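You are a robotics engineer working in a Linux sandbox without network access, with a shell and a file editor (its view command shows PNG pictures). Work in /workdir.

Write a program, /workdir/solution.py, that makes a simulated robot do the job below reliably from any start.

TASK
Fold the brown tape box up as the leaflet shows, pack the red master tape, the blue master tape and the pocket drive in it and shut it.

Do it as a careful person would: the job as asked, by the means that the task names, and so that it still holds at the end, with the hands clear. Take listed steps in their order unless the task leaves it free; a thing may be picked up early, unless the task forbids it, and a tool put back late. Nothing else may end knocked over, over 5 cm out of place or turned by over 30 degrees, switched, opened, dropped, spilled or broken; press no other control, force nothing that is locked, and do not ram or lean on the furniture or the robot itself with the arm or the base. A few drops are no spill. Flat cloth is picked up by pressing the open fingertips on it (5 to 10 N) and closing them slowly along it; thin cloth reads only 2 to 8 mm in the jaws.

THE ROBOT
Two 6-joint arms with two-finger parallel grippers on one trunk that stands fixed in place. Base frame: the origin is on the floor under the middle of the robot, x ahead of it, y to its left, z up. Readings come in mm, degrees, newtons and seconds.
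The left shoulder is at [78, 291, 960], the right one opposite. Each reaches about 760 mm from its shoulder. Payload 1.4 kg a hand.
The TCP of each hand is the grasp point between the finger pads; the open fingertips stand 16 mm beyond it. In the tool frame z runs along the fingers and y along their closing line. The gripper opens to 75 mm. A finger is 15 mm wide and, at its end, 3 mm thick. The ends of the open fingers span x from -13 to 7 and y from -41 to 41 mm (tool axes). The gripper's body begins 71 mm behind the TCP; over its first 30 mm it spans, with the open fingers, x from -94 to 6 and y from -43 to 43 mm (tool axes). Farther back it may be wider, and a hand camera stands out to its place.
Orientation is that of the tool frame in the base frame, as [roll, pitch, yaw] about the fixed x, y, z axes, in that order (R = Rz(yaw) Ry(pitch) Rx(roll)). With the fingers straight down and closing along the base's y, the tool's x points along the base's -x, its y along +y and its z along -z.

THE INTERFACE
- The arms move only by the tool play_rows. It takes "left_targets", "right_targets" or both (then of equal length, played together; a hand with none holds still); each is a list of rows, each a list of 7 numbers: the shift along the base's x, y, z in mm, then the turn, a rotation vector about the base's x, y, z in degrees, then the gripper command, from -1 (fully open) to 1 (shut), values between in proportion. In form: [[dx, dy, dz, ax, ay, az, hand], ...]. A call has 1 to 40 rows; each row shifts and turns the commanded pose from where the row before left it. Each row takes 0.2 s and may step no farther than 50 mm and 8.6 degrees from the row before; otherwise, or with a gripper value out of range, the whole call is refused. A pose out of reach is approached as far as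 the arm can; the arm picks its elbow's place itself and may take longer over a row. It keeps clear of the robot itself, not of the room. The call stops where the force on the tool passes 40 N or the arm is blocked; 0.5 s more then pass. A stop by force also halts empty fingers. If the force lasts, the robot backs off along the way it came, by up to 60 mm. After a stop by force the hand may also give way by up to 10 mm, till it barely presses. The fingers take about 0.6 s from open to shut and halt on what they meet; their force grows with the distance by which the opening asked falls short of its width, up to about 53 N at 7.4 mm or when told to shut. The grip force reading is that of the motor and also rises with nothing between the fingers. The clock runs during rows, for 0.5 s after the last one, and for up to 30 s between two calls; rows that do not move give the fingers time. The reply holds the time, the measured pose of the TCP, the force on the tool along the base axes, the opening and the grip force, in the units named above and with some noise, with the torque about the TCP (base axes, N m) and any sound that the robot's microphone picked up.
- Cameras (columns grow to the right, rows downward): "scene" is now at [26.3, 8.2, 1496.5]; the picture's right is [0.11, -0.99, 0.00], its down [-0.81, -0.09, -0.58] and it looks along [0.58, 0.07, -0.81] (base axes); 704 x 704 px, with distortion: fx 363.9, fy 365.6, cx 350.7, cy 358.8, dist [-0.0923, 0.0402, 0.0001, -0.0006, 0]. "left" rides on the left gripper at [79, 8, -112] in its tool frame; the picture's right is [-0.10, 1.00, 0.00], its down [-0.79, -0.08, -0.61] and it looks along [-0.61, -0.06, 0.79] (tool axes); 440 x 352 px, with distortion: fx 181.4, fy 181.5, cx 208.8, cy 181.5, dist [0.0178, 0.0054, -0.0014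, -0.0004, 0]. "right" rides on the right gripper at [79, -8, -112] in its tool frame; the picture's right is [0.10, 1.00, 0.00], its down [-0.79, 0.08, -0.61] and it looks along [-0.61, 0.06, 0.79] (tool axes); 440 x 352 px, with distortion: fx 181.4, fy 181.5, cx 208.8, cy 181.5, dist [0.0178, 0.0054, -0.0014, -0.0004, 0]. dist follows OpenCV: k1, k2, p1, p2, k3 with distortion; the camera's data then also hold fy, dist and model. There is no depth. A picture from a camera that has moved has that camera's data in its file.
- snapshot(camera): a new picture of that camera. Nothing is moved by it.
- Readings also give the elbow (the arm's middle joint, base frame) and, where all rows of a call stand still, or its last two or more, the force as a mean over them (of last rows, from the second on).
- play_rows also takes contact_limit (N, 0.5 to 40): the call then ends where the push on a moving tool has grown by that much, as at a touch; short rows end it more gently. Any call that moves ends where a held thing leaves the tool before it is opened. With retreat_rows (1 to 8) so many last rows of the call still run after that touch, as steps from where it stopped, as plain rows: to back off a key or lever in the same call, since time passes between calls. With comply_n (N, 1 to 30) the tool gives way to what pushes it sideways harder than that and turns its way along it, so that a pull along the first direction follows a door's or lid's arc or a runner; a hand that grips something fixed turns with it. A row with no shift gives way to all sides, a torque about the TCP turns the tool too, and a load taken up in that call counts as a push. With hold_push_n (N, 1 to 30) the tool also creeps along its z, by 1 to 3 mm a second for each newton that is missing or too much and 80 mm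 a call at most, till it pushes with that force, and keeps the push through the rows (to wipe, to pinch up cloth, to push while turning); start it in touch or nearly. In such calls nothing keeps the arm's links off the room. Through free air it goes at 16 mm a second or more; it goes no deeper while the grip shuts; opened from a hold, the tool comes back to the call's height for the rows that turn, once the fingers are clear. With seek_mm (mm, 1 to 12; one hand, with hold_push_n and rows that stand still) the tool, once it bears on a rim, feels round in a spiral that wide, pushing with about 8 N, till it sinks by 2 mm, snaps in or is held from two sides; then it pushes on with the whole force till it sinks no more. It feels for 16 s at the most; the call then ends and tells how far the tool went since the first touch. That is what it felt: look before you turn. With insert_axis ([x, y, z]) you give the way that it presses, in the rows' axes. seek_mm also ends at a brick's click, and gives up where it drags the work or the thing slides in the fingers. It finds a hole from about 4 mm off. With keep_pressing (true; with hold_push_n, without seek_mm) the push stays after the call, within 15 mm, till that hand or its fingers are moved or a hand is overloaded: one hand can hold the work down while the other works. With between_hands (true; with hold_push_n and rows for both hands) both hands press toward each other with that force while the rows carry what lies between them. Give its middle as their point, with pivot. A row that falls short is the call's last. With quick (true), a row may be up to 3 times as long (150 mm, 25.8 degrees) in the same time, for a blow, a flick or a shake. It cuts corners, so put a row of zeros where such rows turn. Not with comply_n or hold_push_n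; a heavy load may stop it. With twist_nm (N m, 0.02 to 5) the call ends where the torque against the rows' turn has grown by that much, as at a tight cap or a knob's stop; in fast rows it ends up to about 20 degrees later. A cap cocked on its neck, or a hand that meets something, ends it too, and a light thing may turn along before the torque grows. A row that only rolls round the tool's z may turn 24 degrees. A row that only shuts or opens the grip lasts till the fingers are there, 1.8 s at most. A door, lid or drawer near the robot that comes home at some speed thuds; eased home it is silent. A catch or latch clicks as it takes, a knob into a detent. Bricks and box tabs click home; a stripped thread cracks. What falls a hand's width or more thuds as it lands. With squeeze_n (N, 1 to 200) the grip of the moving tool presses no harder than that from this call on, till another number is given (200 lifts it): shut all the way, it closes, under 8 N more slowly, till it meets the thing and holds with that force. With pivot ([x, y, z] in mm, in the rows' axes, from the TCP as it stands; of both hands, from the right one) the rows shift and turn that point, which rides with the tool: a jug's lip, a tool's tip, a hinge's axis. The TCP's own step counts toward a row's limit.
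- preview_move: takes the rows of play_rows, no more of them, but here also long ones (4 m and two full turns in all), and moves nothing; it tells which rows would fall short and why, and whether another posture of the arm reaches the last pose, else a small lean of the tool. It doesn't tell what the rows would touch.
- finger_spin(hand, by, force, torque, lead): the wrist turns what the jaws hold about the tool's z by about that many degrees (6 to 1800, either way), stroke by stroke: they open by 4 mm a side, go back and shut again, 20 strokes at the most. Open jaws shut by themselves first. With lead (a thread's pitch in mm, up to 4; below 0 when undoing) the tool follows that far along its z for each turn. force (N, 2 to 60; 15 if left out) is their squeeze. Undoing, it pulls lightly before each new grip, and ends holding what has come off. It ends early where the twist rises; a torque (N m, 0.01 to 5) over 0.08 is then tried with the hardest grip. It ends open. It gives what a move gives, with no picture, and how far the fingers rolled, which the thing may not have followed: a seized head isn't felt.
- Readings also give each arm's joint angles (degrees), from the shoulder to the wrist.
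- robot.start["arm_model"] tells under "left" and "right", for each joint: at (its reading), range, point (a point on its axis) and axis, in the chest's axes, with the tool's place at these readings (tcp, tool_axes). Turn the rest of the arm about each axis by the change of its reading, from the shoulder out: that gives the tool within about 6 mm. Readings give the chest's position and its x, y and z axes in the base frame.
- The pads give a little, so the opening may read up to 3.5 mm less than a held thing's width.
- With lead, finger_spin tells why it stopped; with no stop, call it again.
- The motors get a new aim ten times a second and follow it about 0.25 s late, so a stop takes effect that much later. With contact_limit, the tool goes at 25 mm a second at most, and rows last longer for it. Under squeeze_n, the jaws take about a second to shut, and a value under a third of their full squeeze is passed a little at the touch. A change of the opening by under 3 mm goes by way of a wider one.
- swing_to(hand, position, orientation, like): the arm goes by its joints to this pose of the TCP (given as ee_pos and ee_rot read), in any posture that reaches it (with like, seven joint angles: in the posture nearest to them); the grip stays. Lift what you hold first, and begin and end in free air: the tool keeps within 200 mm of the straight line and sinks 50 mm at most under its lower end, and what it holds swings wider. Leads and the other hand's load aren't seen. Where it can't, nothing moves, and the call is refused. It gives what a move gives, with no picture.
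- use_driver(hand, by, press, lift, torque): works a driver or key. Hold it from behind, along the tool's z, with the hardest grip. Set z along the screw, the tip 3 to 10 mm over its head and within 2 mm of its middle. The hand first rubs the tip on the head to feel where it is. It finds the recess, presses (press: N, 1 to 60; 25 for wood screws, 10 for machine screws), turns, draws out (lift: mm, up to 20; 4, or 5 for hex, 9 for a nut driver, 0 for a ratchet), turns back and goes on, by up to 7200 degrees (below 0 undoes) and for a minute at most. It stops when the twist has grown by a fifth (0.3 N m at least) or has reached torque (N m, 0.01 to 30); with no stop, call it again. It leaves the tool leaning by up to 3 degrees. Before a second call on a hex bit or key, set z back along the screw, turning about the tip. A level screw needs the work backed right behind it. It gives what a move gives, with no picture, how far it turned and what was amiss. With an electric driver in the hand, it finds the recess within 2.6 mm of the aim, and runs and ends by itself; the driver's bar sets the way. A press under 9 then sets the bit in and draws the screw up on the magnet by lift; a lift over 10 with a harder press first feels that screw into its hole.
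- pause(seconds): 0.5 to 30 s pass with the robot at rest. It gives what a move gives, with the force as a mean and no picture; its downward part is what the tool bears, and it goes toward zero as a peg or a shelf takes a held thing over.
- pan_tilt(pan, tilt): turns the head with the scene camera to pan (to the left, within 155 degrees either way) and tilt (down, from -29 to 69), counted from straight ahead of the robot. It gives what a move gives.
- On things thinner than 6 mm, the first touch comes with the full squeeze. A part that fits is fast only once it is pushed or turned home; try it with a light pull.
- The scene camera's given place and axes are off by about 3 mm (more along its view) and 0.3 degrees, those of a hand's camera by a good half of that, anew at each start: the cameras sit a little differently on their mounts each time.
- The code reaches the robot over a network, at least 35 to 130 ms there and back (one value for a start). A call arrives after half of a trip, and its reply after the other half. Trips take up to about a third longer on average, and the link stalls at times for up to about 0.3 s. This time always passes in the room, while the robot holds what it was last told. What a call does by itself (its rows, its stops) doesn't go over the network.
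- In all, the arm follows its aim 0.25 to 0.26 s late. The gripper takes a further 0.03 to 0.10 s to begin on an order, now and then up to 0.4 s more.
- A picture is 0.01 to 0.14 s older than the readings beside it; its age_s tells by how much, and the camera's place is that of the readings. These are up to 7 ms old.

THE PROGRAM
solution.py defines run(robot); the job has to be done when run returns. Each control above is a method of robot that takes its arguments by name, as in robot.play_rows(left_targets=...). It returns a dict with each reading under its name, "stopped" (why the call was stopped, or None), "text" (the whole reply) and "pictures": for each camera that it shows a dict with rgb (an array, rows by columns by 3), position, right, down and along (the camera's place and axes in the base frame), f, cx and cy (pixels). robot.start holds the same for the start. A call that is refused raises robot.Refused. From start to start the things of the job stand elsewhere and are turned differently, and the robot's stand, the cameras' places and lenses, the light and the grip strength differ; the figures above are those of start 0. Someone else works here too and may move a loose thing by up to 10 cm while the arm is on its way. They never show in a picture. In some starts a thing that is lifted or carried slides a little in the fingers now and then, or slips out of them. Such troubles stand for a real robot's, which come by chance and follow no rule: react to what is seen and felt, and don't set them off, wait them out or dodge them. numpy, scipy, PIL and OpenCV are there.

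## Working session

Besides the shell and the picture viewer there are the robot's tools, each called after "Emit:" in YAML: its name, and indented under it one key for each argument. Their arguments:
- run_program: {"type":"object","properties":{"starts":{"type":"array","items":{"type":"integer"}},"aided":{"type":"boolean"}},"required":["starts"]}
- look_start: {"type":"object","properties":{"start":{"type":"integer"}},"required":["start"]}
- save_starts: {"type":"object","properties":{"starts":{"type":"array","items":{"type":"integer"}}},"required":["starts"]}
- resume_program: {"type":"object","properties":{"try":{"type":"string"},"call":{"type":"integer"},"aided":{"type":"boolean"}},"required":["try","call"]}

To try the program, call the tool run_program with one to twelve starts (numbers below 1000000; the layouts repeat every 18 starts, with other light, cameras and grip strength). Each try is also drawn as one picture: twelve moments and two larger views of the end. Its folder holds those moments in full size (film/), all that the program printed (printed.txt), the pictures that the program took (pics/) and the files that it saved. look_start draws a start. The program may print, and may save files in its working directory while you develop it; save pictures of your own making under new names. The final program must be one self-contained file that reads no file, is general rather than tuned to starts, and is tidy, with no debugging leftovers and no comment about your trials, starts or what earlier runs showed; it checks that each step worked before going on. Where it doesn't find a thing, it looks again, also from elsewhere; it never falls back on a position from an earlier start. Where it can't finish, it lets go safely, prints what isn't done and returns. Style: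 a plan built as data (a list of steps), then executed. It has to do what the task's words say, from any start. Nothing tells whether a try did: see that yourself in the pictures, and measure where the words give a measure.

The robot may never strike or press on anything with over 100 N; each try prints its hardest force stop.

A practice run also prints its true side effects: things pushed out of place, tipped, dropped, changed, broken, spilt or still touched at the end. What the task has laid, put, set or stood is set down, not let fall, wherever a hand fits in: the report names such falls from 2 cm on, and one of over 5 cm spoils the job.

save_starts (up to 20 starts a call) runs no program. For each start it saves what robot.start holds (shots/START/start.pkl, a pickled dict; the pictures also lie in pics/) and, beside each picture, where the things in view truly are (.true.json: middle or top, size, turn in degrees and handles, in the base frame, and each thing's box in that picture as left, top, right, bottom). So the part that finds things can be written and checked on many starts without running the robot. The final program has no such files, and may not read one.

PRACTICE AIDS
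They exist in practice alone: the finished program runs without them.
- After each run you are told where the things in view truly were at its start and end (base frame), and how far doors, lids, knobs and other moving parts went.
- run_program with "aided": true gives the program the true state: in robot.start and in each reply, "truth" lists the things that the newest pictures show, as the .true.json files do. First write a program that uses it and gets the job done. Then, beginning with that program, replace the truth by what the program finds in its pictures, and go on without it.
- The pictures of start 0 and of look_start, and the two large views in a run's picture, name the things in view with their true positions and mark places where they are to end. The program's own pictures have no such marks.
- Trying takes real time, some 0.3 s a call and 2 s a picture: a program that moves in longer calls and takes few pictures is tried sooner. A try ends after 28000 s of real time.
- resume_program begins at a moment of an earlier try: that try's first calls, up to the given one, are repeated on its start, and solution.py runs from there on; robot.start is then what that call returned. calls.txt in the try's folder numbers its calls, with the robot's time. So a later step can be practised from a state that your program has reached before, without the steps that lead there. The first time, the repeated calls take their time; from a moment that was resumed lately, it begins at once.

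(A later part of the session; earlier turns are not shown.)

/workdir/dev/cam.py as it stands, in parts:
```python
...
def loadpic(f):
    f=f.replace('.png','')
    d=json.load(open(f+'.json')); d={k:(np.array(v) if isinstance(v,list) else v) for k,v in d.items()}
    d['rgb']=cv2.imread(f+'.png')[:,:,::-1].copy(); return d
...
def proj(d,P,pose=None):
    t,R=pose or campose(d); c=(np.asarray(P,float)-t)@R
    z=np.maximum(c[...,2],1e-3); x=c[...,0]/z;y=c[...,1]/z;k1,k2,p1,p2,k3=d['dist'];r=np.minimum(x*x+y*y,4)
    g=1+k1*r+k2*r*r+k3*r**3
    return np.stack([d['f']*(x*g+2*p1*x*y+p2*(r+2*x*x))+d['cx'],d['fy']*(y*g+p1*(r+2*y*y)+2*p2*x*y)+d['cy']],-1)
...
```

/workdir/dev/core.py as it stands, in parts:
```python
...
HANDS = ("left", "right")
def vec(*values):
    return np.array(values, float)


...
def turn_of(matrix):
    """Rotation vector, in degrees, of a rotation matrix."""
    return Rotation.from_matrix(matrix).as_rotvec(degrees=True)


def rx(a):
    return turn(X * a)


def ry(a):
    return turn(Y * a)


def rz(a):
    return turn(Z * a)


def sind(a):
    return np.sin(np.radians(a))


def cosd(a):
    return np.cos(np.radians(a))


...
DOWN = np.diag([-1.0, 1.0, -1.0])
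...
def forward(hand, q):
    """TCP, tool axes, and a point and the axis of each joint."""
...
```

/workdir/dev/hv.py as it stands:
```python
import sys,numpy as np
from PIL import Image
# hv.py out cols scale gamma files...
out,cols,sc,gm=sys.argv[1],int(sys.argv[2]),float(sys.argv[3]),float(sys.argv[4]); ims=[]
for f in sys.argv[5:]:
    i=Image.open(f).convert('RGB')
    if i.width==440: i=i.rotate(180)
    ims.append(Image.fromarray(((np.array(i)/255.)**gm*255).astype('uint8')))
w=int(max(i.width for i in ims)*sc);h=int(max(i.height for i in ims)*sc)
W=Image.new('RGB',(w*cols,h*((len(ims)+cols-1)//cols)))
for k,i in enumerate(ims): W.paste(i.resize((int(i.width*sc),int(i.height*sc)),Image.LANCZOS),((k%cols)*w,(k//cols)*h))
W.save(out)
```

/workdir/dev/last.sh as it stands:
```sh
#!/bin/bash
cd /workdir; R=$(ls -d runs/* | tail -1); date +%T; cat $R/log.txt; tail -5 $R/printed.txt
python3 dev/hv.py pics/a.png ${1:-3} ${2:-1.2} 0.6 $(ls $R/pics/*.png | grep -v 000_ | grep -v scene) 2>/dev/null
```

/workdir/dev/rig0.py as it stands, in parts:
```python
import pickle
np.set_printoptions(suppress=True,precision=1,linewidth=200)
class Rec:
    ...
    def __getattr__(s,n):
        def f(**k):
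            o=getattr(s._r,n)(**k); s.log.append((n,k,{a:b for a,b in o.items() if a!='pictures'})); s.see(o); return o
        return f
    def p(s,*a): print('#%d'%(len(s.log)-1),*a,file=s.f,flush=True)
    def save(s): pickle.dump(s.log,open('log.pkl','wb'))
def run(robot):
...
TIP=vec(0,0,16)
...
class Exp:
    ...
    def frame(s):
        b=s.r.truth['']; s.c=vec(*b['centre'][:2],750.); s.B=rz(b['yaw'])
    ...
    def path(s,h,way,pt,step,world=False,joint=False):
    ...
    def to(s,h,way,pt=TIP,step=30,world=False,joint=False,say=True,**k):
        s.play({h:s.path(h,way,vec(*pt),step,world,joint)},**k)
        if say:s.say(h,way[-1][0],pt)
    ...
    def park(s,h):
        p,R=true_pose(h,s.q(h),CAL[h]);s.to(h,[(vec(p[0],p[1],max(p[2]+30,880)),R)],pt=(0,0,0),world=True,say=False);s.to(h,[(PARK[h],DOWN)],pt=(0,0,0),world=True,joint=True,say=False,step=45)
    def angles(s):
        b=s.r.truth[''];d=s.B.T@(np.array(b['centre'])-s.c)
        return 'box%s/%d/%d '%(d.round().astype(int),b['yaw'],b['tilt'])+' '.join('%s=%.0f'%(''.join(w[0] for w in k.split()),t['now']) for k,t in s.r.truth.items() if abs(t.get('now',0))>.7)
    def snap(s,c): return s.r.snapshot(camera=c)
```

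View /workdir/pics/a.png

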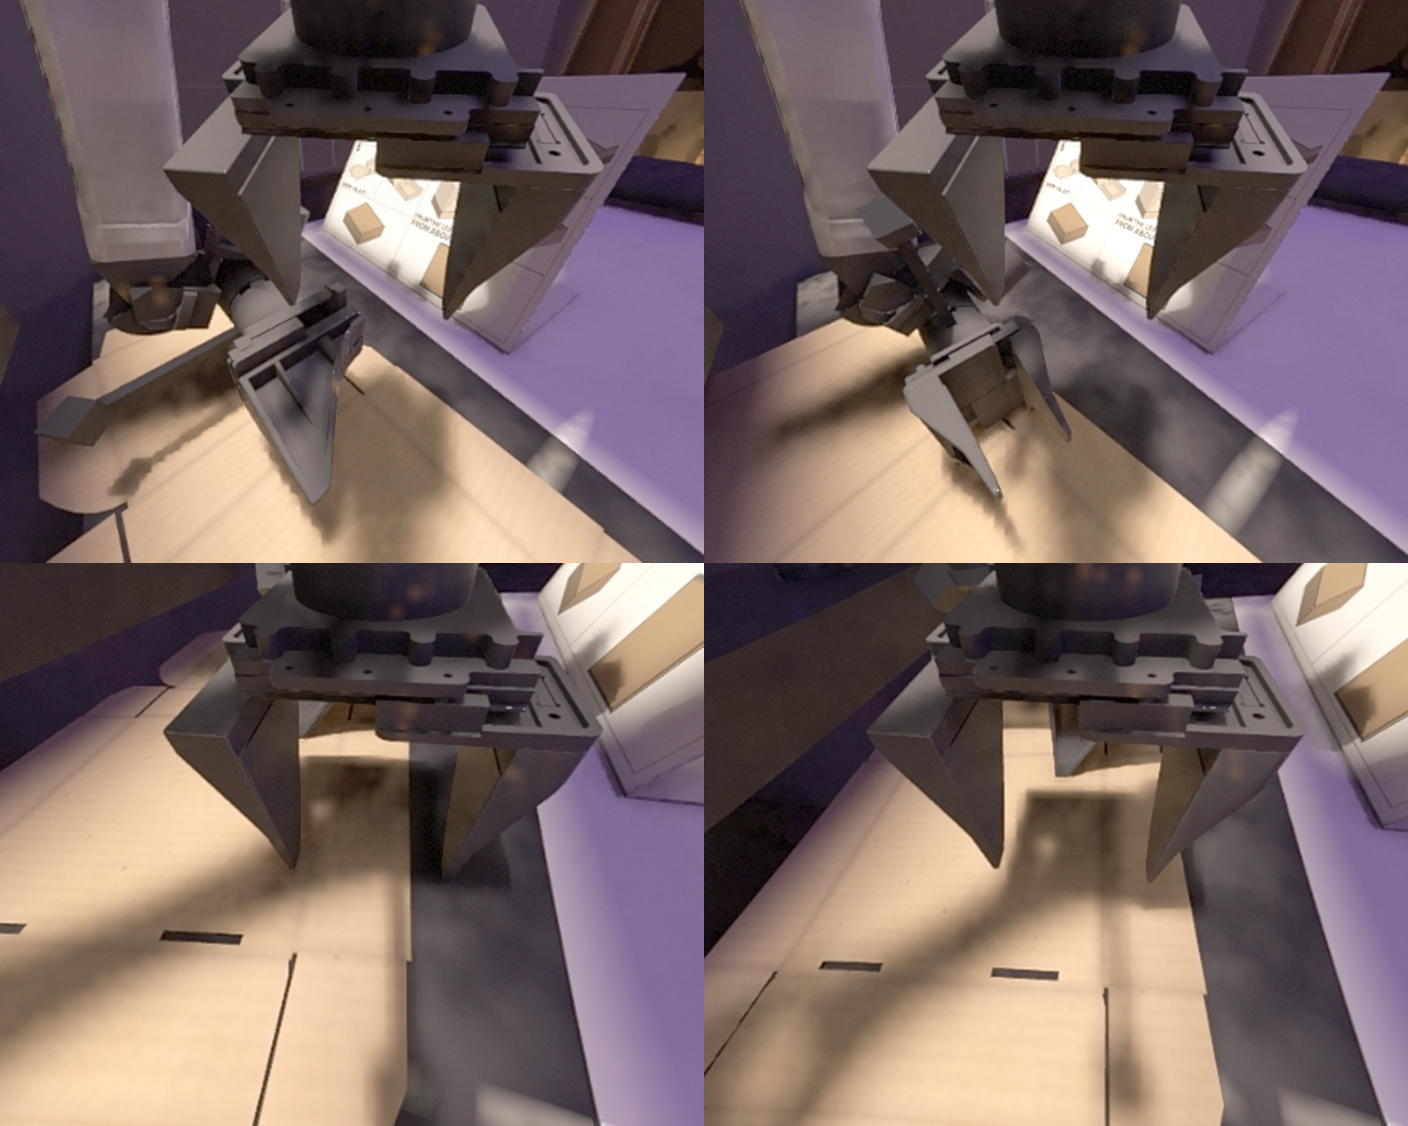

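```bash
cd /workdir/dev; cat > e4.py <<'E'
def main(robot):
    A=Exp(robot)
    for h in HANDS: A.park(h)
    A.snap('scene')
    Rh=rx(-30)@DOWN
    A.to('left',[([30,70,60],Rh,0)],joint=True,say=False);A.to('left',[([30,70,8],Rh,0)],say=False);A.to('left',[([30,70,-20],Rh,0)]);A.frame()
    Rl=rz(90)@DOWN; pt=(0,-37.5,16)
    Rl=ry(5)@rx(25)@Rl
    A.to('right',[([152,-60,60],Rl,75)],pt,joint=True,say=False)
    for p in ([152,-60,10],[152,-60,-5],[143,-60,-5],[134,-60,-5]): A.to('right',[(p,Rl)],pt)
    for a in (5,10,20,30,45,60,75,90):
        r=42;A.to('right',[([91.5+r*cosd(a),-60,r*sind(a)],Rl)],pt)
        if a==30: A.snap('right')
    A.snap('right');A.snap('scene')
    A.to('right',[([125,-60,45],Rl),([125,-60,80],Rl)],pt)
    A.r.pause(seconds=3);A.r.p(A.angles())
    A.r.pause(seconds=20);A.r.p(A.angles())
E
cat core.py rig0.py e4.py > ../solution.py
```

```text
(no output)
```

Emit:
run_program:
  starts: [14]
  aided: true

```text
start 14: the program ran to its end; ended at 51 s after 27 calls; force stops 0; side effects: tape box is still touched; picture: runs/007_start14/film.png
truly, at the start (base frame, mm): brown tape box middle [331.0, 69.0, 751.0], turned 7.0 degrees; master tape middle [359.0, -167.0, 760.0], turned -66.0 degrees; brown tape box inside top [331.0, 70.0, 753.0], turned 7.0 degrees; master tape middle [283.0, -289.0, 758.0], turned 136.0 degrees; pocket drive middle [508.0, -250.0, 760.0], turned 91.0 degrees; brown tape box left side middle [215.0, 54.0, 751.0], turned to -0.0 degrees (shut 90.0, open 0.0); brown tape box front wall middle [347.0, -53.0, 751.0], turned to -0.0 degrees (shut 90.0, open 0.0); brown tape box left front ear middle [231.0, -68.0, 751.0], turned to -0.0 degrees (shut 90.0, open 0.0); brown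 tape box back wall middle [316.0, 190.0, 751.0], turned to 0.0 degrees (shut 90.0, open 0.0); brown tape box left back ear middle [200.0, 175.0, 751.0], turned to 0.0 degrees (shut 90.0, open 0.0); brown tape box wall top middle [350.0, -81.0, 751.0], turned to -0.0 degrees (shut 90.0, open 0.0); brown tape box right side middle [448.0, 83.0, 751.0], turned to -0.0 degrees (shut 90.0, open 0.0); brown tape box inner wall middle [354.0, -110.0, 751.0], turned to 0.0 degrees (shut 90.0, open 0.0); brown tape box right front ear middle [463.0, -38.0, 751.0], turned to -0.0 degrees (shut 90.0, open 0.0); brown tape box right back ear middle [432.0, 204.0, 751.0], turned to 0.0 degrees (shut 90.0, open 0.0); brown tape box lid middle [302.0, 306.0, 751.0], turned to 0.0 degrees (shut 90.0, open 0.0)
truly, at the end (base frame, mm): brown tape box middle [333.0, 60.0, 751.0], turned 7.0 degrees; master tape middle [359.0, -175.0, 760.0], turned -67.0 degrees; brown tape box inside top [333.0, 62.0, 753.0], turned 7.0 degrees; master tape middle [283.0, -289.0, 758.0], turned 136.0 degrees; pocket drive middle [508.0, -250.0, 760.0], turned 91.0 degrees; brown tape box back wall middle [319.0, 182.0, 751.0], turned to 0.1 degrees (shut 90.0, open 0.0); brown tape box right back ear middle [435.0, 195.0, 752.0], turned to 0.1 degrees (shut 90.0, open 0.0); brown tape box right front ear middle [464.0, -47.0, 752.0], turned to -0.0 degrees (shut 90.0, open 0.0); brown tape box right side middle [450.0, 74.0, 752.0], turned to 1.3 degrees (shut 90.0, open 0.0); brown tape box front wall middle [348.0, -61.0, 752.0], turned to -0.0 degrees (shut 90.0, open 0.0); brown tape box wall top middle [351.0, -90.0, 752.0], turned to -0.0 degrees (shut 90.0, open 0.0); brown tape box left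 back ear middle [203.0, 167.0, 752.0], turned to 0.1 degrees (shut 90.0, open 0.0); brown tape box lid middle [305.0, 298.0, 752.0], turned to -0.1 degrees (shut 90.0, open 0.0); brown tape box left side middle [217.0, 46.0, 752.0], turned to 0.1 degrees (shut 90.0, open 0.0); brown tape box inner wall middle [355.0, -118.0, 752.0], turned to 0.0 degrees (shut 90.0, open 0.0); brown tape box right lid wing middle [411.0, 314.0, 752.0], turned to 0.0 degrees (shut 90.0, open 0.0)
truly, parts that move: brown tape box left side turns from 90 (shut) to 0 (open) degrees: -0 at the start, -0 to 0.1 on the way, 0.1 at the end; brown tape box front wall turns from 90 (shut) to 0 (open) degrees: -0 at the start, -0 to -0 on the way, -0 at the end; brown tape box left front ear turns from 90 (shut) to 0 (open) degrees: -0 at the start, -0 to -0 on the way, -0 at the end; brown tape box back wall turns from 90 (shut) to 0 (open) degrees: 0 at the start, 0 to 0.1 on the way, 0.1 at the end; brown tape box left back ear turns from 90 (shut) to 0 (open) degrees: 0 at the start, 0 to 0.1 on the way, 0.1 at the end; brown tape box wall top turns from 90 (shut) to 0 (open) degrees: -0 at the start, -0 to -0 on the way, -0 at the end; brown tape box right side turns from 90 (shut) to 0 (open) degrees: -0 at the start, -0 to 1.4 on the way, 1.3 at the end; brown tape box inner wall turns from 90 (shut) to 0 (open) degrees: 0 at the start, 0 to 0 on the way, 0 at the end
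```

```bash
/workdir/dev/last.sh 2 1.6
```

```text
03:27:40
#8 l [ 30.  70. -20.] tip [32.9 66.2  2.4] F [-2  5 14] w 0.0 box[ 1 -5  1]/7/0  
#10 r [152. -60.  10.] tip [153.1 -60.1  13.1] F [1 0 0] w 75.0 box[ 0 -2  1]/7/0  
#11 r [152. -60.  -5.] tip [154.8 -61.3   4. ] F [1 0 6] w 74.7 box[ 0 -2  1]/7/0  
#12 r [143. -60.  -5.] tip [152.9 -59.6   4.6] F [3 1 3] w 75.1 box[ 0 -2  1]/7/0  
#13 r [134. -60.  -5.] tip [149.9 -59.2   4.9] F [4 0 2] w 75.1 box[ 0 -2  1]/7/0  
#14 r [133.3 -60.    3.7] tip [143.6 -59.9   4.9] F [3 1 0] w 75.1 box[ 0 -2  1]/7/0  
#15 r [132.9 -60.    7.3] tip [141.3 -60.5   5.3] F [ 3  0 -1] w 75.1 box[ 0 -2  1]/7/0  
#16 r [131.  -60.   14.4] tip [136.7 -62.   13.2] F [ 3  1 -1] w 75.1 box[ 0 -2  1]/7/0 rs=1 
#17 r [127.9 -60.   21. ] tip [129.4 -62.   18.2] F [ 3  2 -1] w 75.1 box[ 0 -2  1]/7/0 rs=1 
#19 r [121.2 -60.   29.7] tip [124.2 -63.3  26.7] F [2 1 0] w 75.1 box[ 0 -2  1]/7/0 rs=1 
#20 r [112.5 -60.   36.4] tip [114.1 -63.2  34.5] F [ 3  2 -1] w 75.1 box[ 0 -2  1]/7/0 rs=1 
#21 r [102.4 -60.   40.6] tip [103.1 -62.7  38.6] F [ 2  1 -1] w 75.1 box[ 0 -2  1]/7/0 rs=1 
#22 r [ 91.5 -60.   42. ] tip [ 91.9 -62.7  39.8] F [2 1 0] w 75.1 box[ 0 -3  1]/7/0 rs=1 
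#25 r [125. -60.  80.] tip [122.9 -61.6  73.5] F [-2  0 -1] w 75.1 box[ 0 -3  1]/7/0 rs=1 
#26 box[ 0 -3  1]/7/0 rs=1
#27 box[ 0 -4  1]/7/0 rs=1
```

```bash
cd /workdir/dev; python3 - <<'E'
s=open('rig0.py').read()
s=s.replace("import pickle\n","import pickle,time\n",1).replace("o=getattr(s._r,n)(**k); s.log","t0=time.time(); o=getattr(s._r,n)(**k); o['wall']=time.time()-t0; s.log")
s=s.replace("def save(s): ","def save(s): s.p('wall',sum(l[2].get('wall',0) for l in s.log),'snap',sum(l[2].get('wall',0) for l in s.log if l[0]=='snapshot')); ")
open('rig0.py','w').write(s)
E
cat > e5.py <<'E'
def main(robot):
    A=Exp(robot)
    for h in HANDS: A.park(h)
    A.snap('scene')
    # one-handed pinch on the near side
    def pinch(h,y,R0,tilt,w,z,s=-1,x=None):
        R=ry(-s*tilt)@R0; k=np.sign((R@Y)[0])*s
        return ([s*x,y,z],R,w),(0,-k*w/2,16)
    R0=rz(-90)@DOWN
    W,pt=pinch('left',0,R0,-8,75,40,x=76);A.to('left',[W],pt,joint=True,say=False)
    for tilt,w,z,x in ((-8,75,12,76),(-8,75,-10,76),(-6,70,-14,76),(-4,66,-14,78),(-2,62,-14,80),(0,58,-14,82),(3,54,-14,82),(8,50,-14,82),(15,45,-14,82),(15,30,-14,82),(15,15,-14,82),(15,3,-14,82),(15,30,-14,82)):
        W,pt=pinch('left',0,R0,tilt,w,z,x=x);A.to('left',[W],pt)
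        if w in(58,45): A.snap('left')
    A.to('left',[([-80,0,70],W[1])],pt)
    Rh=rx(-30)@DOWN
    A.to('left',[([30,70,70],Rh,0)],joint=True,say=False);A.to('left',[([30,70,8],Rh,0)],say=False);A.to('left',[([30,74,-35],Rh,0)]);A.frame()
    Rl=rz(90)@DOWN; pt=(0,-37.5,16)
    Rl=ry(-8)@rx(25)@Rl
    A.to('right',[([152,-60,70],Rl,75)],pt,joint=True,say=False)
    for p in ([152,-60,10],[150,-60,-2],[135,-60,-2],[120,-60,-2],[110,-60,-2],[110,-60,8],[110,-60,18],[105,-60,28],[95,-60,35],[85,-60,35],[120,-60,35]): A.to('right',[(p,Rl)],pt)
    A.snap('right')
    A.to('right',[([125,-60,80],Rl)],pt)
    Rl=ry(-20)@rx(15)@rz(0)@DOWN
    A.to('right',[([125,-40,80],Rl,0),([125,-40,35],Rl,0)])
    for a in (90,110,130,150):
        A.to('right',[([91.5+42*cosd(a)+8,-40,42*sind(a)],Rl)]);A.to('right',[([125,-40,38],Rl)])
    A.snap('right')
    A.r.pause(seconds=10);A.r.p(A.angles())
E
cat core.py rig0.py e5.py > ../solution.py
```

```text
(no output)
```

Emit:
run_program:
  starts: [14]
  aided: true

```text
start 14: the program ran to its end; ended at 68 s after 50 calls; force stops 0; side effects: none; picture: runs/008_start14/film.png
truly, at the start (base frame, mm): brown tape box middle [331.0, 69.0, 751.0], turned 7.0 degrees; master tape middle [359.0, -167.0, 760.0], turned -66.0 degrees; brown tape box inside top [331.0, 70.0, 753.0], turned 7.0 degrees; master tape middle [283.0, -289.0, 758.0], turned 136.0 degrees; pocket drive middle [508.0, -250.0, 760.0], turned 91.0 degrees; brown tape box left side middle [215.0, 54.0, 751.0], turned to -0.0 degrees (shut 90.0, open 0.0); brown tape box front wall middle [347.0, -53.0, 751.0], turned to -0.0 degrees (shut 90.0, open 0.0); brown tape box left front ear middle [231.0, -68.0, 751.0], turned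 to -0.0 degrees (shut 90.0, open 0.0); brown tape box back wall middle [316.0, 190.0, 751.0], turned to 0.0 degrees (shut 90.0, open 0.0); brown tape box left back ear middle [200.0, 175.0, 751.0], turned to 0.0 degrees (shut 90.0, open 0.0); brown tape box wall top middle [350.0, -81.0, 751.0], turned to -0.0 degrees (shut 90.0, open 0.0); brown tape box right side middle [448.0, 83.0, 751.0], turned to -0.0 degrees (shut 90.0, open 0.0); brown tape box inner wall middle [354.0, -110.0, 751.0], turned to 0.0 degrees (shut 90.0, open 0.0); brown tape box right front ear middle [463.0, -38.0, 751.0], turned to -0.0 degrees (shut 90.0, open 0.0); brown tape box right back ear middle [432.0, 204.0, 751.0], turned to 0.0 degrees (shut 90.0, open 0.0); brown tape box lid middle [302.0, 306.0, 751.0], turned to 0.0 degrees (shut 90.0, open 0.0)
truly, at the end (base frame, mm): brown tape box middle [322.0, 70.0, 751.0], turned 6.0 degrees; master tape middle [353.0, -167.0, 760.0], turned -59.0 degrees; brown tape box inside top [322.0, 72.0, 753.0], turned 6.0 degrees; master tape middle [283.0, -289.0, 758.0], turned 136.0 degrees; pocket drive middle [508.0, -250.0, 760.0], turned 91.0 degrees; brown tape box right side middle [438.0, 83.0, 752.0], turned to 0.0 degrees (shut 90.0, open 0.0); brown tape box right back ear middle [425.0, 204.0, 752.0], turned to 0.0 degrees (shut 90.0, open 0.0); brown tape box back wall middle [309.0, 192.0, 751.0], turned to 0.0 degrees (shut 90.0, open 0.0); brown tape box right front ear middle [452.0, -39.0, 752.0], turned to 0.0 degrees (shut 90.0, open 0.0); brown tape box right lid wing middle [402.0, 323.0, 752.0], turned to 0.0 degrees (shut 90.0, open 0.0); brown tape box front wall middle [336.0, -51.0, 752.0], turned to 0.0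 degrees (shut 90.0, open 0.0); brown tape box lid middle [296.0, 308.0, 751.0], turned to -0.0 degrees (shut 90.0, open 0.0); brown tape box wall top middle [339.0, -80.0, 752.0], turned to 0.0 degrees (shut 90.0, open 0.0); brown tape box left back ear middle [192.0, 178.0, 752.0], turned to 0.0 degrees (shut 90.0, open 0.0); brown tape box inner wall middle [342.0, -108.0, 752.0], turned to -0.0 degrees (shut 90.0, open 0.0); brown tape box left side middle [206.0, 57.0, 751.0], turned to -0.0 degrees (shut 90.0, open 0.0)
truly, parts that move: brown tape box left side turns from 90 (shut) to 0 (open) degrees: -0 at the start, -0 to -0 on the way, -0 at the end; brown tape box front wall turns from 90 (shut) to 0 (open) degrees: -0 at the start, -0 to -0 on the way, 0 at the end; brown tape box left front ear turns from 90 (shut) to 0 (open) degrees: -0 at the start, -0 to -0 on the way, 0 at the end; brown tape box back wall turns from 90 (shut) to 0 (open) degrees: 0 at the start, 0 to 0 on the way, 0 at the end; brown tape box left back ear turns from 90 (shut) to 0 (open) degrees: 0 at the start, 0 to 0 on the way, 0 at the end; brown tape box wall top turns from 90 (shut) to 0 (open) degrees: -0 at the start, -0 to -0 on the way, 0 at the end; brown tape box right side turns from 90 (shut) to 0 (open) degrees: -0 at the start, -0 to -0 on the way, 0 at the end; brown tape box inner wall turns from 90 (shut) to 0 (open) degrees: 0 at the start, 0 to 0 on the way, -0 at the end
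```

```bash
/workdir/dev/last.sh 2 1.4
```

```text
03:30:23
#7 l [-76.   0.  12.] tip [-48.6  17.9  57.1] F [0 1 1] w 75.1 box[0 0 1]/7/0  
#8 l [-76.   0. -10.] tip [-48.6  17.9  57.1] F [0 0 1] w 75.1 box[0 0 1]/7/0  
#9 l [-76.   0. -14.] tip [-47.8  19.2  53.1] F [0 0 1] w 69.9 box[0 0 1]/7/0  
#10 l [-78.   0. -14.] tip [-49.   18.7  52.9] F [-1  0  1] w 65.9 box[0 0 1]/7/0  
#11 l [-80.   0. -14.] tip [-50.9  18.4  53.4] F [-1  1  0] w 61.8 box[0 0 1]/7/0  
#12 l [-82.   0. -14.] tip [-52.8  18.2  52.9] F [-1  0  0] w 58.2 box[0 0 1]/7/0  
#14 l [-82.   0. -14.] tip [-51.9  17.8  53.5] F [0 1 0] w 54.1 box[0 0 1]/7/0  
#15 l [-82.   0. -14.] tip [-52.2  17.9  53.6] F [ 0  1 -1] w 50.2 box[0 0 1]/7/0  
#16 l [-82.   0. -14.] tip [-51.4  17.   53. ] F [-2  1  0] w 44.9 box[0 0 1]/7/0  
#18 l [-82.   0. -14.] tip [-51.6  15.9  53.1] F [-1  1 -1] w 30.3 box[0 0 1]/7/0  
#19 l [-82.   0. -14.] tip [-52.8  15.   52.9] F [-1  1  1] w 15.2 box[0 0 1]/7/0  
#20 l [-82.   0. -14.] tip [-52.3  14.1  53.7] F [0 1 1] w 4.1 box[0 0 1]/7/0  
#21 l [-82.   0. -14.] tip [-49.7  16.5  52.2] F [ 2 -2  0] w 30.0 box[0 0 1]/7/0  
#22 l [-80.   0.  70.] tip [-47.8  17.6 135.1] F [ 0  0 -1] w 30.0 box[0 0 1]/7/0  
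#25 l [ 30.  74. -35.] tip [62.5 87.3 32.7] F [ 0 -2  0] w 0.0 box[0 0 1]/7/0  
#27 r [152. -60.  10.] tip [153.2 -59.6  17.5] F [ 0 -1  5] w 75.0 box[0 0 1]/7/0  
#28 r [150. -60.  -2.] tip [153.7 -59.3  17.4] F [-1 -2 10] w 75.0 box[0 0 1]/7/0  
#29 r [135. -60.  -2.] tip [151.3 -59.5  20.7] F [ 4 -1  7] w 74.9 box[0 0 1]/7/0  
#30 r [120. -60.  -2.] tip [149.5 -59.   24.5] F [ 2 -2  7] w 74.8 box[0 0 1]/7/0  
#31 r [110. -60.  -2.] tip [143.8 -55.9  27.1] F [3 0 4] w 74.8 box[-3  2  1]/7/0  
#32 r [110. -60.   8.] tip [134.9 -56.   25.2] F [3 0 2] w 74.9 box[-7  3  1]/7/0  
#33 r [110. -60.  18.] tip [121.1 -59.3  22. ] F [2 1 1] w 74.9 box[-9  2  1]/6/0  
#34 r [105. -60.  28.] tip [107.9 -62.6  26.1] F [ 2  1 -1] w 75.0 box[-9  2  1]/6/0  
#35 r [ 95. -60.  35.] tip [ 98.5 -62.3  33.6] F [ 2  1 -1] w 75.0 box[-9  2  1]/6/0  
#36 r [ 85. -60.  35.] tip [ 85.9 -62.   32.3] F [ 0 -1  0] w 75.0 box[-9  2  1]/6/0  
#37 r [120. -60.  35.] tip [119.2 -60.8  35.6] F [-2 -1  0] w 75.0 box[-9  2  1]/6/0  
#39 r [125. -60.  80.] tip [123.  -60.   73.5] F [ 2  1 -1] w 75.0 box[-9  2  1]/6/0  
#40 r [125. -40.  35.] tip [124.  -37.7  40.1] F [0 0 0] w 0.0 box[-9  2  1]/6/0  
#41 r [ 99.5 -40.   42. ] tip [ 98.9 -42.7  37.3] F [3 1 0] w 0.0 box[-9  2  1]/6/0  
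#42 r [125. -40.  38.] tip [124.  -39.   41.6] F [-2 -1  0] w 0.0 box[-9  2  1]/6/0  
#43 r [ 85.1 -40.   39.5] tip [ 85.3 -40.5  36.4] F [3 1 0] w 0.0 box[-9  2  1]/6/0  
#44 r [125. -40.  38.] tip [123.7 -38.5  38.8] F [-4 -1  0] w 0.0 box[-9  2  1]/6/0  
#45 r [ 72.5 -40.   32.2] tip [ 73.2 -40.4  30.5] F [2 1 0] w 0.0 box[-9  2  1]/6/0  
#46 r [125. -40.  38.] tip [124.2 -40.8  39.2] F [-5 -1  0] w 0.0 box[-9  2  1]/6/0  
#47 r [ 63.1 -40.   21. ] tip [ 65.  -41.1  19.6] F [2 1 0] w 0.0 box[-9  2  1]/6/0  
#48 r [125. -40.  38.] tip [123.9 -40.3  39.7] F [-4 -2  0] w 0.0 box[-9  2  1]/6/0  
#50 box[-9  2  1]/6/0 
#50 wall 73.34927487373352 snap 7.760778427124023
```

View /workdir/pics/a.png

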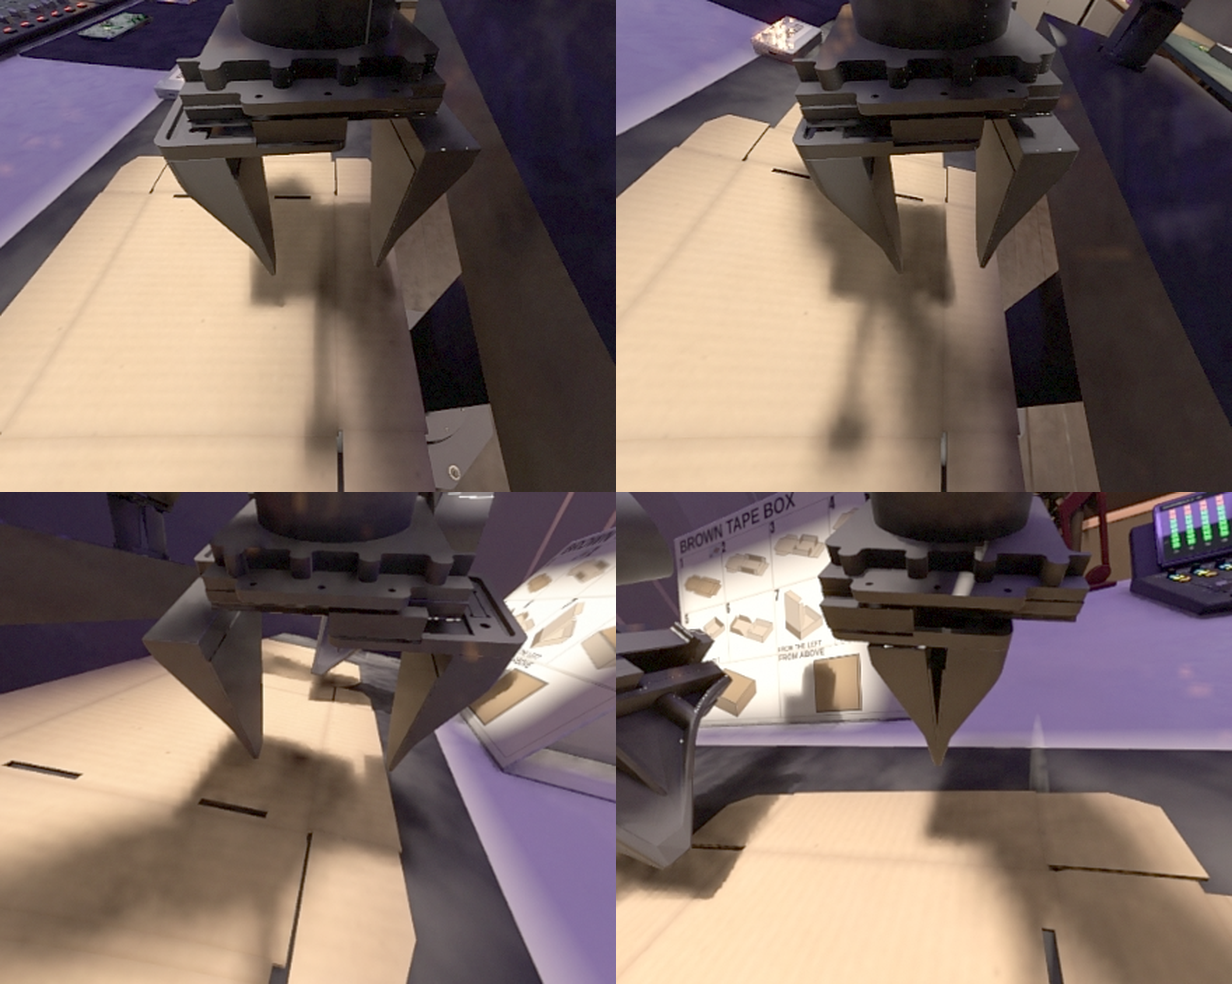

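```bash
cd /workdir/dev; python3 - <<'E'
import pickle,numpy as np
from core import *
np.set_printoptions(suppress=True,precision=1,linewidth=200)
L=pickle.load(open('../runs/008_start14/log.pkl','rb'))
for i in (6,7,8,9):
    n,k,o=L[i];print(i,np.sum(k['left_targets'],0),len(k['left_targets']),o['time'],o['left_ee_pos'],o['left_ee_rot'],o['left_joint angles'],o['left_elbow'],o['right_ee_pos'])
print(L[8][2]['text'][:100],L[8][2].keys())
E
cat > e6.py <<'E'
def main(robot):
    A=Exp(robot)
    for h in HANDS: A.park(h)
    def prev(h,way,**k):
        q=A.cq[h];P=[forward(h,q)[:2]]+[forward(h,x[0])[:2] for x in A.path(h,way,TIP,45,**k)]
        rows=[[*map(float,b-a),*map(float,turn_of(B@A_.T)),-1.] for (a,A_),(b,B) in zip(P,P[1:])]
        o=robot.preview_move(**{h+'_targets':rows});robot.p(way[-1][0],len(rows),o['text'][:500])
    prev('left',[([-110,0,40],ry(-8)@rz(-90)@DOWN),([-110,0,-10],ry(-8)@rz(-90)@DOWN)],joint=True)
    prev('left',[([-110,0,40],ry(8)@rz(-90)@DOWN),([-110,0,-10],ry(8)@rz(-90)@DOWN)],joint=True)
    prev('left',[([250,-300,800],DOWN)],joint=True,world=True)
    prev('left',[([100,0,800],DOWN)],joint=True,world=True)
    prev('left',[([700,300,800],ry(-40)@DOWN)],joint=True,world=True)
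    A.to('right',[([350,-60,850],DOWN)],world=True,joint=True)
    prev('left',[([350,200,850],DOWN),([350,100,850],DOWN),([350,0,850],DOWN)],joint=True,world=True)
E
cat core.py rig0.py e6.py > ../solution.py
```

```text
6 [ -42.5 -352.2 -200.4    5.    -4.4  -82.4  -14. ] 14 9.4 [231.3, 51.2, 820.6] [172.2, 4.4, 101.8] [61.3, 20.0, 0.0, 119.2, 34.3, 96.2, -16.9] [115.6, 205.0, 1207.6] [252.0, -383.0, 997.8]
7 [  0.   -0.  -28.6   0.1   0.   -0.   -1. ] 1 10.3 [230.8, 51.0, 820.6] [172.2, 4.4, 101.7] [61.4, 20.0, 0.0, 119.3, 34.3, 96.2, -16.9] [115.6, 205.0, 1207.6] [252.0, -383.0, 997.7]
8 [ -0.    0.1 -22.5   0.1   0.   -0.   -1. ] 1 11.1 [230.8, 51.0, 820.5] [172.2, 4.4, 101.7] [61.4, 20.0, 0.0, 119.3, 34.3, 96.2, -16.9] [115.6, 205.0, 1207.6] [252.0, -383.0, 997.7]
9 [ 3.4  0.5 -2.4 -0.2  1.9 -0.1 -0.9] 1 11.9 [234.4, 53.2, 817.5] [173.7, 4.1, 102.0] [59.9, 20.8, 0.0, 118.8, 34.5, 94.7, -18.1] [118.1, 200.4, 1204.6] [252.0, -382.9, 997.7]
time: 11.1
left_ee_pos: [230.8, 51.0, 820.5]
left_ee_rot: [172.2, 4.4, 101.7]
left_contact_force: [- dict_keys(['stopped', 'text', 'time', 'left_ee_pos', 'left_ee_rot', 'left_contact_force', 'left_torque', 'left_grip_width', 'left_grasp_force', 'left_joint angles', 'left_elbow', 'left hand out of reach, approached as far as the arm can', 'right_ee_pos', 'right_ee_rot', 'right_contact_force', 'right_torque', 'right_grip_width', 'right_grasp_force', 'right_joint angles', 'right_elbow', "left joints allow a turn about the tool's z of", 'chest position', 'chest axes', 'head pan, tilt', 'truth', 'wall'])
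```

Emit:
run_program:
  starts: [14]
  aided: true

```text
start 14: the program ran to its end; ended at 10 s after 11 calls; force stops 0; side effects: none; picture: runs/009_start14/film.png
truly, at the start (base frame, mm): brown tape box middle [331.0, 69.0, 751.0], turned 7.0 degrees; master tape middle [359.0, -167.0, 760.0], turned -66.0 degrees; brown tape box inside top [331.0, 70.0, 753.0], turned 7.0 degrees; master tape middle [283.0, -289.0, 758.0], turned 136.0 degrees; pocket drive middle [508.0, -250.0, 760.0], turned 91.0 degrees; brown tape box left side middle [215.0, 54.0, 751.0], turned to -0.0 degrees (shut 90.0, open 0.0); brown tape box front wall middle [347.0, -53.0, 751.0], turned to -0.0 degrees (shut 90.0, open 0.0); brown tape box left front ear middle [231.0, -68.0, 751.0], turned to -0.0 degrees (shut 90.0, open 0.0); brown tape box back wall middle [316.0, 190.0, 751.0], turned to 0.0 degrees (shut 90.0, open 0.0); brown tape box left back ear middle [200.0, 175.0, 751.0], turned to 0.0 degrees (shut 90.0, open 0.0); brown tape box wall top middle [350.0, -81.0, 751.0], turned to -0.0 degrees (shut 90.0, open 0.0); brown tape box right side middle [448.0, 83.0, 751.0], turned to -0.0 degrees (shut 90.0, open 0.0); brown tape box inner wall middle [354.0, -110.0, 751.0], turned to 0.0 degrees (shut 90.0, open 0.0); brown tape box right front ear middle [463.0, -38.0, 751.0], turned to -0.0 degrees (shut 90.0, open 0.0); brown tape box right back ear middle [432.0, 204.0, 751.0], turned to 0.0 degrees (shut 90.0, open 0.0); brown tape box lid middle [302.0, 306.0, 751.0], turned to 0.0 degrees (shut 90.0, open 0.0)
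truly, at the end (base frame, mm): brown tape box middle [331.0, 69.0, 751.0], turned 7.0 degrees; master tape middle [359.0, -167.0, 760.0], turned -66.0 degrees; brown tape box inside top [331.0, 70.0, 753.0], turned 7.0 degrees; master tape middle [283.0, -289.0, 758.0], turned 136.0 degrees; pocket drive middle [508.0, -250.0, 760.0], turned 91.0 degrees; brown tape box front wall middle [347.0, -53.0, 751.0], turned to -0.0 degrees (shut 90.0, open 0.0); brown tape box wall top middle [350.0, -81.0, 751.0], turned to -0.0 degrees (shut 90.0, open 0.0); brown tape box inner wall middle [354.0, -110.0, 751.0], turned to 0.0 degrees (shut 90.0, open 0.0); brown tape box right front ear middle [463.0, -38.0, 751.0], turned to -0.0 degrees (shut 90.0, open 0.0); brown tape box left front ear middle [231.0, -68.0, 751.0], turned to -0.0 degrees (shut 90.0, open 0.0); brown tape box right side middle [448.0, 83.0, 751.0], turned to -0.0 degrees (shut 90.0, open 0.0); brown tape box left side middle [215.0, 54.0, 751.0], turned to -0.0 degrees (shut 90.0, open 0.0); brown tape box lid flap middle [288.0, 418.0, 751.0], turned to 0.0 degrees (shut 90.0, open 0.0); brown tape box lid middle [302.0, 306.0, 751.0], turned to 0.0 degrees (shut 90.0, open 0.0); brown tape box left lid wing middle [195.0, 296.0, 751.0], turned to 0.0 degrees (shut 90.0, open 0.0); brown tape box back wall middle [316.0, 190.0, 751.0], turned to 0.0 degrees (shut 90.0, open 0.0)
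truly, parts that move: brown tape box left side turns from 90 (shut) to 0 (open) degrees: -0 at the start, -0 to -0 on the way, -0 at the end; brown tape box front wall turns from 90 (shut) to 0 (open) degrees: -0 at the start, -0 to -0 on the way, -0 at the end; brown tape box left front ear turns from 90 (shut) to 0 (open) degrees: -0 at the start, -0 to -0 on the way, -0 at the end; brown tape box back wall turns from 90 (shut) to 0 (open) degrees: 0 at the start, 0 to 0 on the way, 0 at the end; brown tape box left back ear turns from 90 (shut) to 0 (open) degrees: 0 at the start, 0 to 0 on the way, 0 at the end; brown tape box wall top turns from 90 (shut) to 0 (open) degrees: -0 at the start, -0 to -0 on the way, -0 at the end; brown tape box right side turns from 90 (shut) to 0 (open) degrees: -0 at the start, -0 to -0 on the way, -0 at the end; brown tape box inner wall turns from 90 (shut) to 0 (open) degrees: 0 at the start, 0 to 0 on the way, 0 at the end
```

```bash
/workdir/dev/last.sh 2 1.4
```

```text
03:31:25
#5 [-110, 0, -10] 14 left hand would fall short: row 12, 13, 14 (row 12: the arm would meet the robot's body; short by 35.0 mm and 6.0 degrees; no clear posture reaches the last pose from here; it does with the tool turned by [-3.0, 30.0, -2.0] degrees about the base axes)
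#6 [-110, 0, -10] 14 left hand would fall short: row 12, 13, 14 (row 12: the arm would meet the robot's body; short by 8.0 mm and 1.0 degrees; no clear posture reaches the last pose from here; it does with the tool turned by [-1.0, 15.0, -1.0] degrees about the base axes)
#6 relaxed left [ 0.1  0.  -0.3] 25 deg [71. 75. 24. 51. 91. 73.]
#7 [250, -300, 800] 16 every row is in reach
#8 [100, 0, 800] 10 left hand would fall short: row 9, 10 (row 9: the arm would meet the robot's body; short by 46.0 mm and 0.0 degrees; no clear posture reaches the last pose from here)
#9 [700, 300, 800] 11 every row is in reach
#10 r [350. -60. 850.] tip [   2.  -133.9  101.3] F [-2 -1  0] w 75.0 box[0 0 1]/7/0  
#11 [350, 0, 850] 12 left hand would fall short: row 10, 11, 12 (row 10: the arm would meet the other arm; short by 32.0 mm and 0.0 degrees; no clear posture reaches the last pose from here; it does with the tool turned by [-22.0, -20.0, 0.0] degrees about the base axes)
#11 wall 10.098570823669434 snap 0
```

```bash
cd /workdir/dev; python3 - <<'E'
from cam import *
ims=[]
for s in range(18):
    d=loadpic(f'../shots/{s}/pics/000_scene');k=.33
    Yg,Xg=np.meshgrid(650-np.arange(int(1150*k))/k,900-np.arange(int(850*k))/k)
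    uv=proj(d,np.stack([Xg,Yg,0*Xg+750],-1)).astype('float32');im=cv2.remap(d['rgb'],uv[...,0],uv[...,1],cv2.INTER_LINEAR)
    im=((im/255.)**.5*255).astype('uint8')
    for x in range(100,900,100):
        for y in range(-400,650,100): cv2.circle(im,(int((650-y)*k),int((900-x)*k)),2 if (y==0 or x==500) else 1,(0,255,0),-1)
    cv2.putText(im,str(s),(3,15),0,.6,(255,255,0),2);ims.append(im)
ims+=[0*im]*2
cv2.imwrite('../pics/b.png',np.vstack([np.hstack(ims[i:i+5]) for i in range(0,20,5)])[:,:,::-1])
E
cat > e6.py <<'E'
import re
def main(robot):
    A=Exp(robot)
    for h in HANDS: A.park(h)
    def prev(h,way,**k):
        q=A.cq[h];P=[forward(h,q)[:2]]
        for w in way: P.append((vec(*w[0]),w[1]))
        rows=[[*map(float,b-a),*map(float,turn_of(B@A_.T)),1.] for (a,A_),(b,B) in zip(P,P[1:])]
        o=robot.preview_move(**{h+'_targets':rows});t=o['text'];m=re.search(r'row (\d+): ([^;]*); short by ([\d.]+)',t)
        return (P[int(m[1])][0].round().astype(int).tolist(),m[2][-14:],m[3]) if m else None
    for nm,R in (('D',DOWN),('rz-90',rz(-90)@DOWN),('rz-90 ry15',ry(15)@rz(-90)@DOWN),('rz-90 ry-15',ry(-15)@rz(-90)@DOWN),('ry-30',ry(-30)@DOWN),('rz-135',rz(-135)@DOWN)):
        for y in (0,150):
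            for z in (766,820,900):
                robot.p(nm,y,z,prev('left',[([380,y,z+50],R),([380,y,z],R)]+[([x,y,z],R) for x in range(360,90,-10)]))
    A.to('right',[([380,-60,800],DOWN)],pt=(0,0,0),world=True,joint=True)
    for nm,R in (('D',DOWN),('rz-90',rz(-90)@DOWN),('rx-30',rx(-30)@DOWN),('rx-30rz-90',rx(-30)@rz(-90)@DOWN),('rx-50rz-90',rx(-50)@rz(-90)@DOWN)):
        robot.p(nm,prev('left',[([380,250,800],R)]+[([380,y,800],R) for y in range(200,-100,-10)]))
E
cat core.py rig0.py e6.py > ../solution.py
```

```text
(no output)
```

Emit:
run_program:
  starts: [14]
  aided: true

```text
start 14: the program ran to its end; ended at 14 s after 46 calls; force stops 0; side effects: none; picture: runs/010_start14/film.png
truly, at the start (base frame, mm): brown tape box middle [331.0, 69.0, 751.0], turned 7.0 degrees; master tape middle [359.0, -167.0, 760.0], turned -66.0 degrees; brown tape box inside top [331.0, 70.0, 753.0], turned 7.0 degrees; master tape middle [283.0, -289.0, 758.0], turned 136.0 degrees; pocket drive middle [508.0, -250.0, 760.0], turned 91.0 degrees; brown tape box left side middle [215.0, 54.0, 751.0], turned to -0.0 degrees (shut 90.0, open 0.0); brown tape box front wall middle [347.0, -53.0, 751.0], turned to -0.0 degrees (shut 90.0, open 0.0); brown tape box left front ear middle [231.0, -68.0, 751.0], turned to -0.0 degrees (shut 90.0, open 0.0); brown tape box back wall middle [316.0, 190.0, 751.0], turned to 0.0 degrees (shut 90.0, open 0.0); brown tape box left back ear middle [200.0, 175.0, 751.0], turned to 0.0 degrees (shut 90.0, open 0.0); brown tape box wall top middle [350.0, -81.0, 751.0], turned to -0.0 degrees (shut 90.0, open 0.0); brown tape box right side middle [448.0, 83.0, 751.0], turned to -0.0 degrees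 (shut 90.0, open 0.0); brown tape box inner wall middle [354.0, -110.0, 751.0], turned to 0.0 degrees (shut 90.0, open 0.0); brown tape box right front ear middle [463.0, -38.0, 751.0], turned to -0.0 degrees (shut 90.0, open 0.0); brown tape box right back ear middle [432.0, 204.0, 751.0], turned to 0.0 degrees (shut 90.0, open 0.0); brown tape box lid middle [302.0, 306.0, 751.0], turned to 0.0 degrees (shut 90.0, open 0.0)
truly, at the end (base frame, mm): brown tape box middle [331.0, 69.0, 751.0], turned 7.0 degrees; master tape middle [359.0, -167.0, 760.0], turned -66.0 degrees; brown tape box inside top [331.0, 70.0, 753.0], turned 7.0 degrees; master tape middle [283.0, -289.0, 758.0], turned 136.0 degrees; pocket drive middle [508.0, -250.0, 760.0], turned 91.0 degrees; brown tape box wall top middle [350.0, -81.0, 751.0], turned to -0.0 degrees (shut 90.0, open 0.0); brown tape box front wall middle [347.0, -53.0, 751.0], turned to -0.0 degrees (shut 90.0, open 0.0); brown tape box inner wall middle [354.0, -110.0, 751.0], turned to 0.0 degrees (shut 90.0, open 0.0); brown tape box right front ear middle [463.0, -38.0, 751.0], turned to -0.0 degrees (shut 90.0, open 0.0); brown tape box left front ear middle [231.0, -68.0, 751.0], turned to -0.0 degrees (shut 90.0, open 0.0); brown tape box right side middle [448.0, 83.0, 751.0], turned to -0.0 degrees (shut 90.0, open 0.0); brown tape box left side middle [215.0, 54.0, 751.0], turned to -0.0 degrees (shut 90.0, open 0.0); brown tape box lid flap middle [288.0, 418.0, 751.0], turned to 0.0 degrees (shut 90.0, open 0.0); brown tape box lid middle [302.0, 306.0, 751.0], turned to 0.0 degrees (shut 90.0, open 0.0); brown tape box back wall middle [316.0, 190.0, 751.0], turned to 0.0 degrees (shut 90.0, open 0.0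); brown tape box left lid wing middle [195.0, 296.0, 751.0], turned to 0.0 degrees (shut 90.0, open 0.0)
truly, parts that move: brown tape box left side turns from 90 (shut) to 0 (open) degrees: -0 at the start, -0 to -0 on the way, -0 at the end; brown tape box front wall turns from 90 (shut) to 0 (open) degrees: -0 at the start, -0 to -0 on the way, -0 at the end; brown tape box left front ear turns from 90 (shut) to 0 (open) degrees: -0 at the start, -0 to -0 on the way, -0 at the end; brown tape box back wall turns from 90 (shut) to 0 (open) degrees: 0 at the start, 0 to 0 on the way, 0 at the end; brown tape box left back ear turns from 90 (shut) to 0 (open) degrees: 0 at the start, 0 to 0 on the way, 0 at the end; brown tape box wall top turns from 90 (shut) to 0 (open) degrees: -0 at the start, -0 to -0 on the way, -0 at the end; brown tape box right side turns from 90 (shut) to 0 (open) degrees: -0 at the start, -0 to -0 on the way, -0 at the end; brown tape box inner wall turns from 90 (shut) to 0 (open) degrees: 0 at the start, 0 to 0 on the way, 0 at the end
```

```bash
/workdir/dev/last.sh 2 1.4
```

```text
03:33:03
#5 D 0 766 ([160, 0, 766], "e robot's body", '11.0')
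#6 D 0 820 ([160, 0, 820], "e robot's body", '11.0')
#7 D 0 900 ([380, 0, 950], ' the shoulder)', '11.0')
#8 D 150 766 ([160, 150, 766], "e robot's body", '11.0')
#9 D 150 820 ([160, 150, 820], "e robot's body", '11.0')
#10 D 150 900 None
#11 rz-90 0 766 ([220, 0, 766], "e robot's body", '7.0')
#12 rz-90 0 820 ([210, 0, 820], "e robot's body", '10.0')
#13 rz-90 0 900 ([380, 0, 950], ' the shoulder)', '7.0')
#14 rz-90 150 766 ([220, 150, 766], "e robot's body", '7.0')
#15 rz-90 150 820 ([210, 150, 820], "e robot's body", '10.0')
#16 rz-90 150 900 None
#17 rz-90 ry15 0 766 ([200, 0, 766], "e robot's body", '11.0')
#18 rz-90 ry15 0 820 ([380, 0, 870], ' the shoulder)', '19.0')
#19 rz-90 ry15 0 900 ([380, 0, 950], ' the shoulder)', '96.0')
#20 rz-90 ry15 150 766 ([200, 150, 766], "e robot's body", '11.0')
#21 rz-90 ry15 150 820 ([200, 150, 820], "e robot's body", '7.0')
#22 rz-90 ry15 150 900 ([380, 150, 950], ' the shoulder)', '21.0')
#23 rz-90 ry-15 0 766 ([240, 0, 766], "e robot's body", '4.0')
#24 rz-90 ry-15 0 820 ([230, 0, 820], "e robot's body", '10.0')
#25 rz-90 ry-15 0 900 None
#26 rz-90 ry-15 150 766 ([240, 150, 766], "e robot's body", '4.0')
#27 rz-90 ry-15 150 820 ([230, 150, 820], "e robot's body", '10.0')
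#28 rz-90 ry-15 150 900 ([110, 150, 900], "e robot's body", '8.0')
#29 ry-30 0 766 ([310, 0, 766], "e robot's body", '5.0')
#30 ry-30 0 820 ([190, 0, 820], "e robot's body", '4.0')
#31 ry-30 0 900 ([130, 0, 900], "e robot's body", '4.0')
#32 ry-30 150 766 ([310, 150, 766], "e robot's body", '5.0')
#33 ry-30 150 820 ([190, 150, 820], "e robot's body", '4.0')
#34 ry-30 150 900 None
#35 rz-135 0 766 ([270, 0, 766], "e robot's body", '3.0')
#36 rz-135 0 820 ([240, 0, 820], "e robot's body", '4.0')
#37 rz-135 0 900 None
#38 rz-135 150 766 ([270, 150, 766], "e robot's body", '3.0')
#39 rz-135 150 820 ([240, 150, 820], "e robot's body", '4.0')
#40 rz-135 150 900 None
#41 r [380. -60. 800.] tip [  32.2 -137.6   50.7] F [-2 -1  0] w 75.0 box[0 0 1]/7/0  
#42 D ([380, 80, 800], ' the other arm', '5.0')
#43 rz-90 ([380, 110, 800], ' the other arm', '4.0')
#44 rx-30 ([380, -10, 800], ' the other arm', '11.0')
#45 rx-30rz-90 ([380, 20, 800], ' the other arm', '4.0')
#46 rx-50rz-90 ([380, -50, 800], ' the other arm', '12.0')
#46 wall 28.012723207473755 snap 0
```

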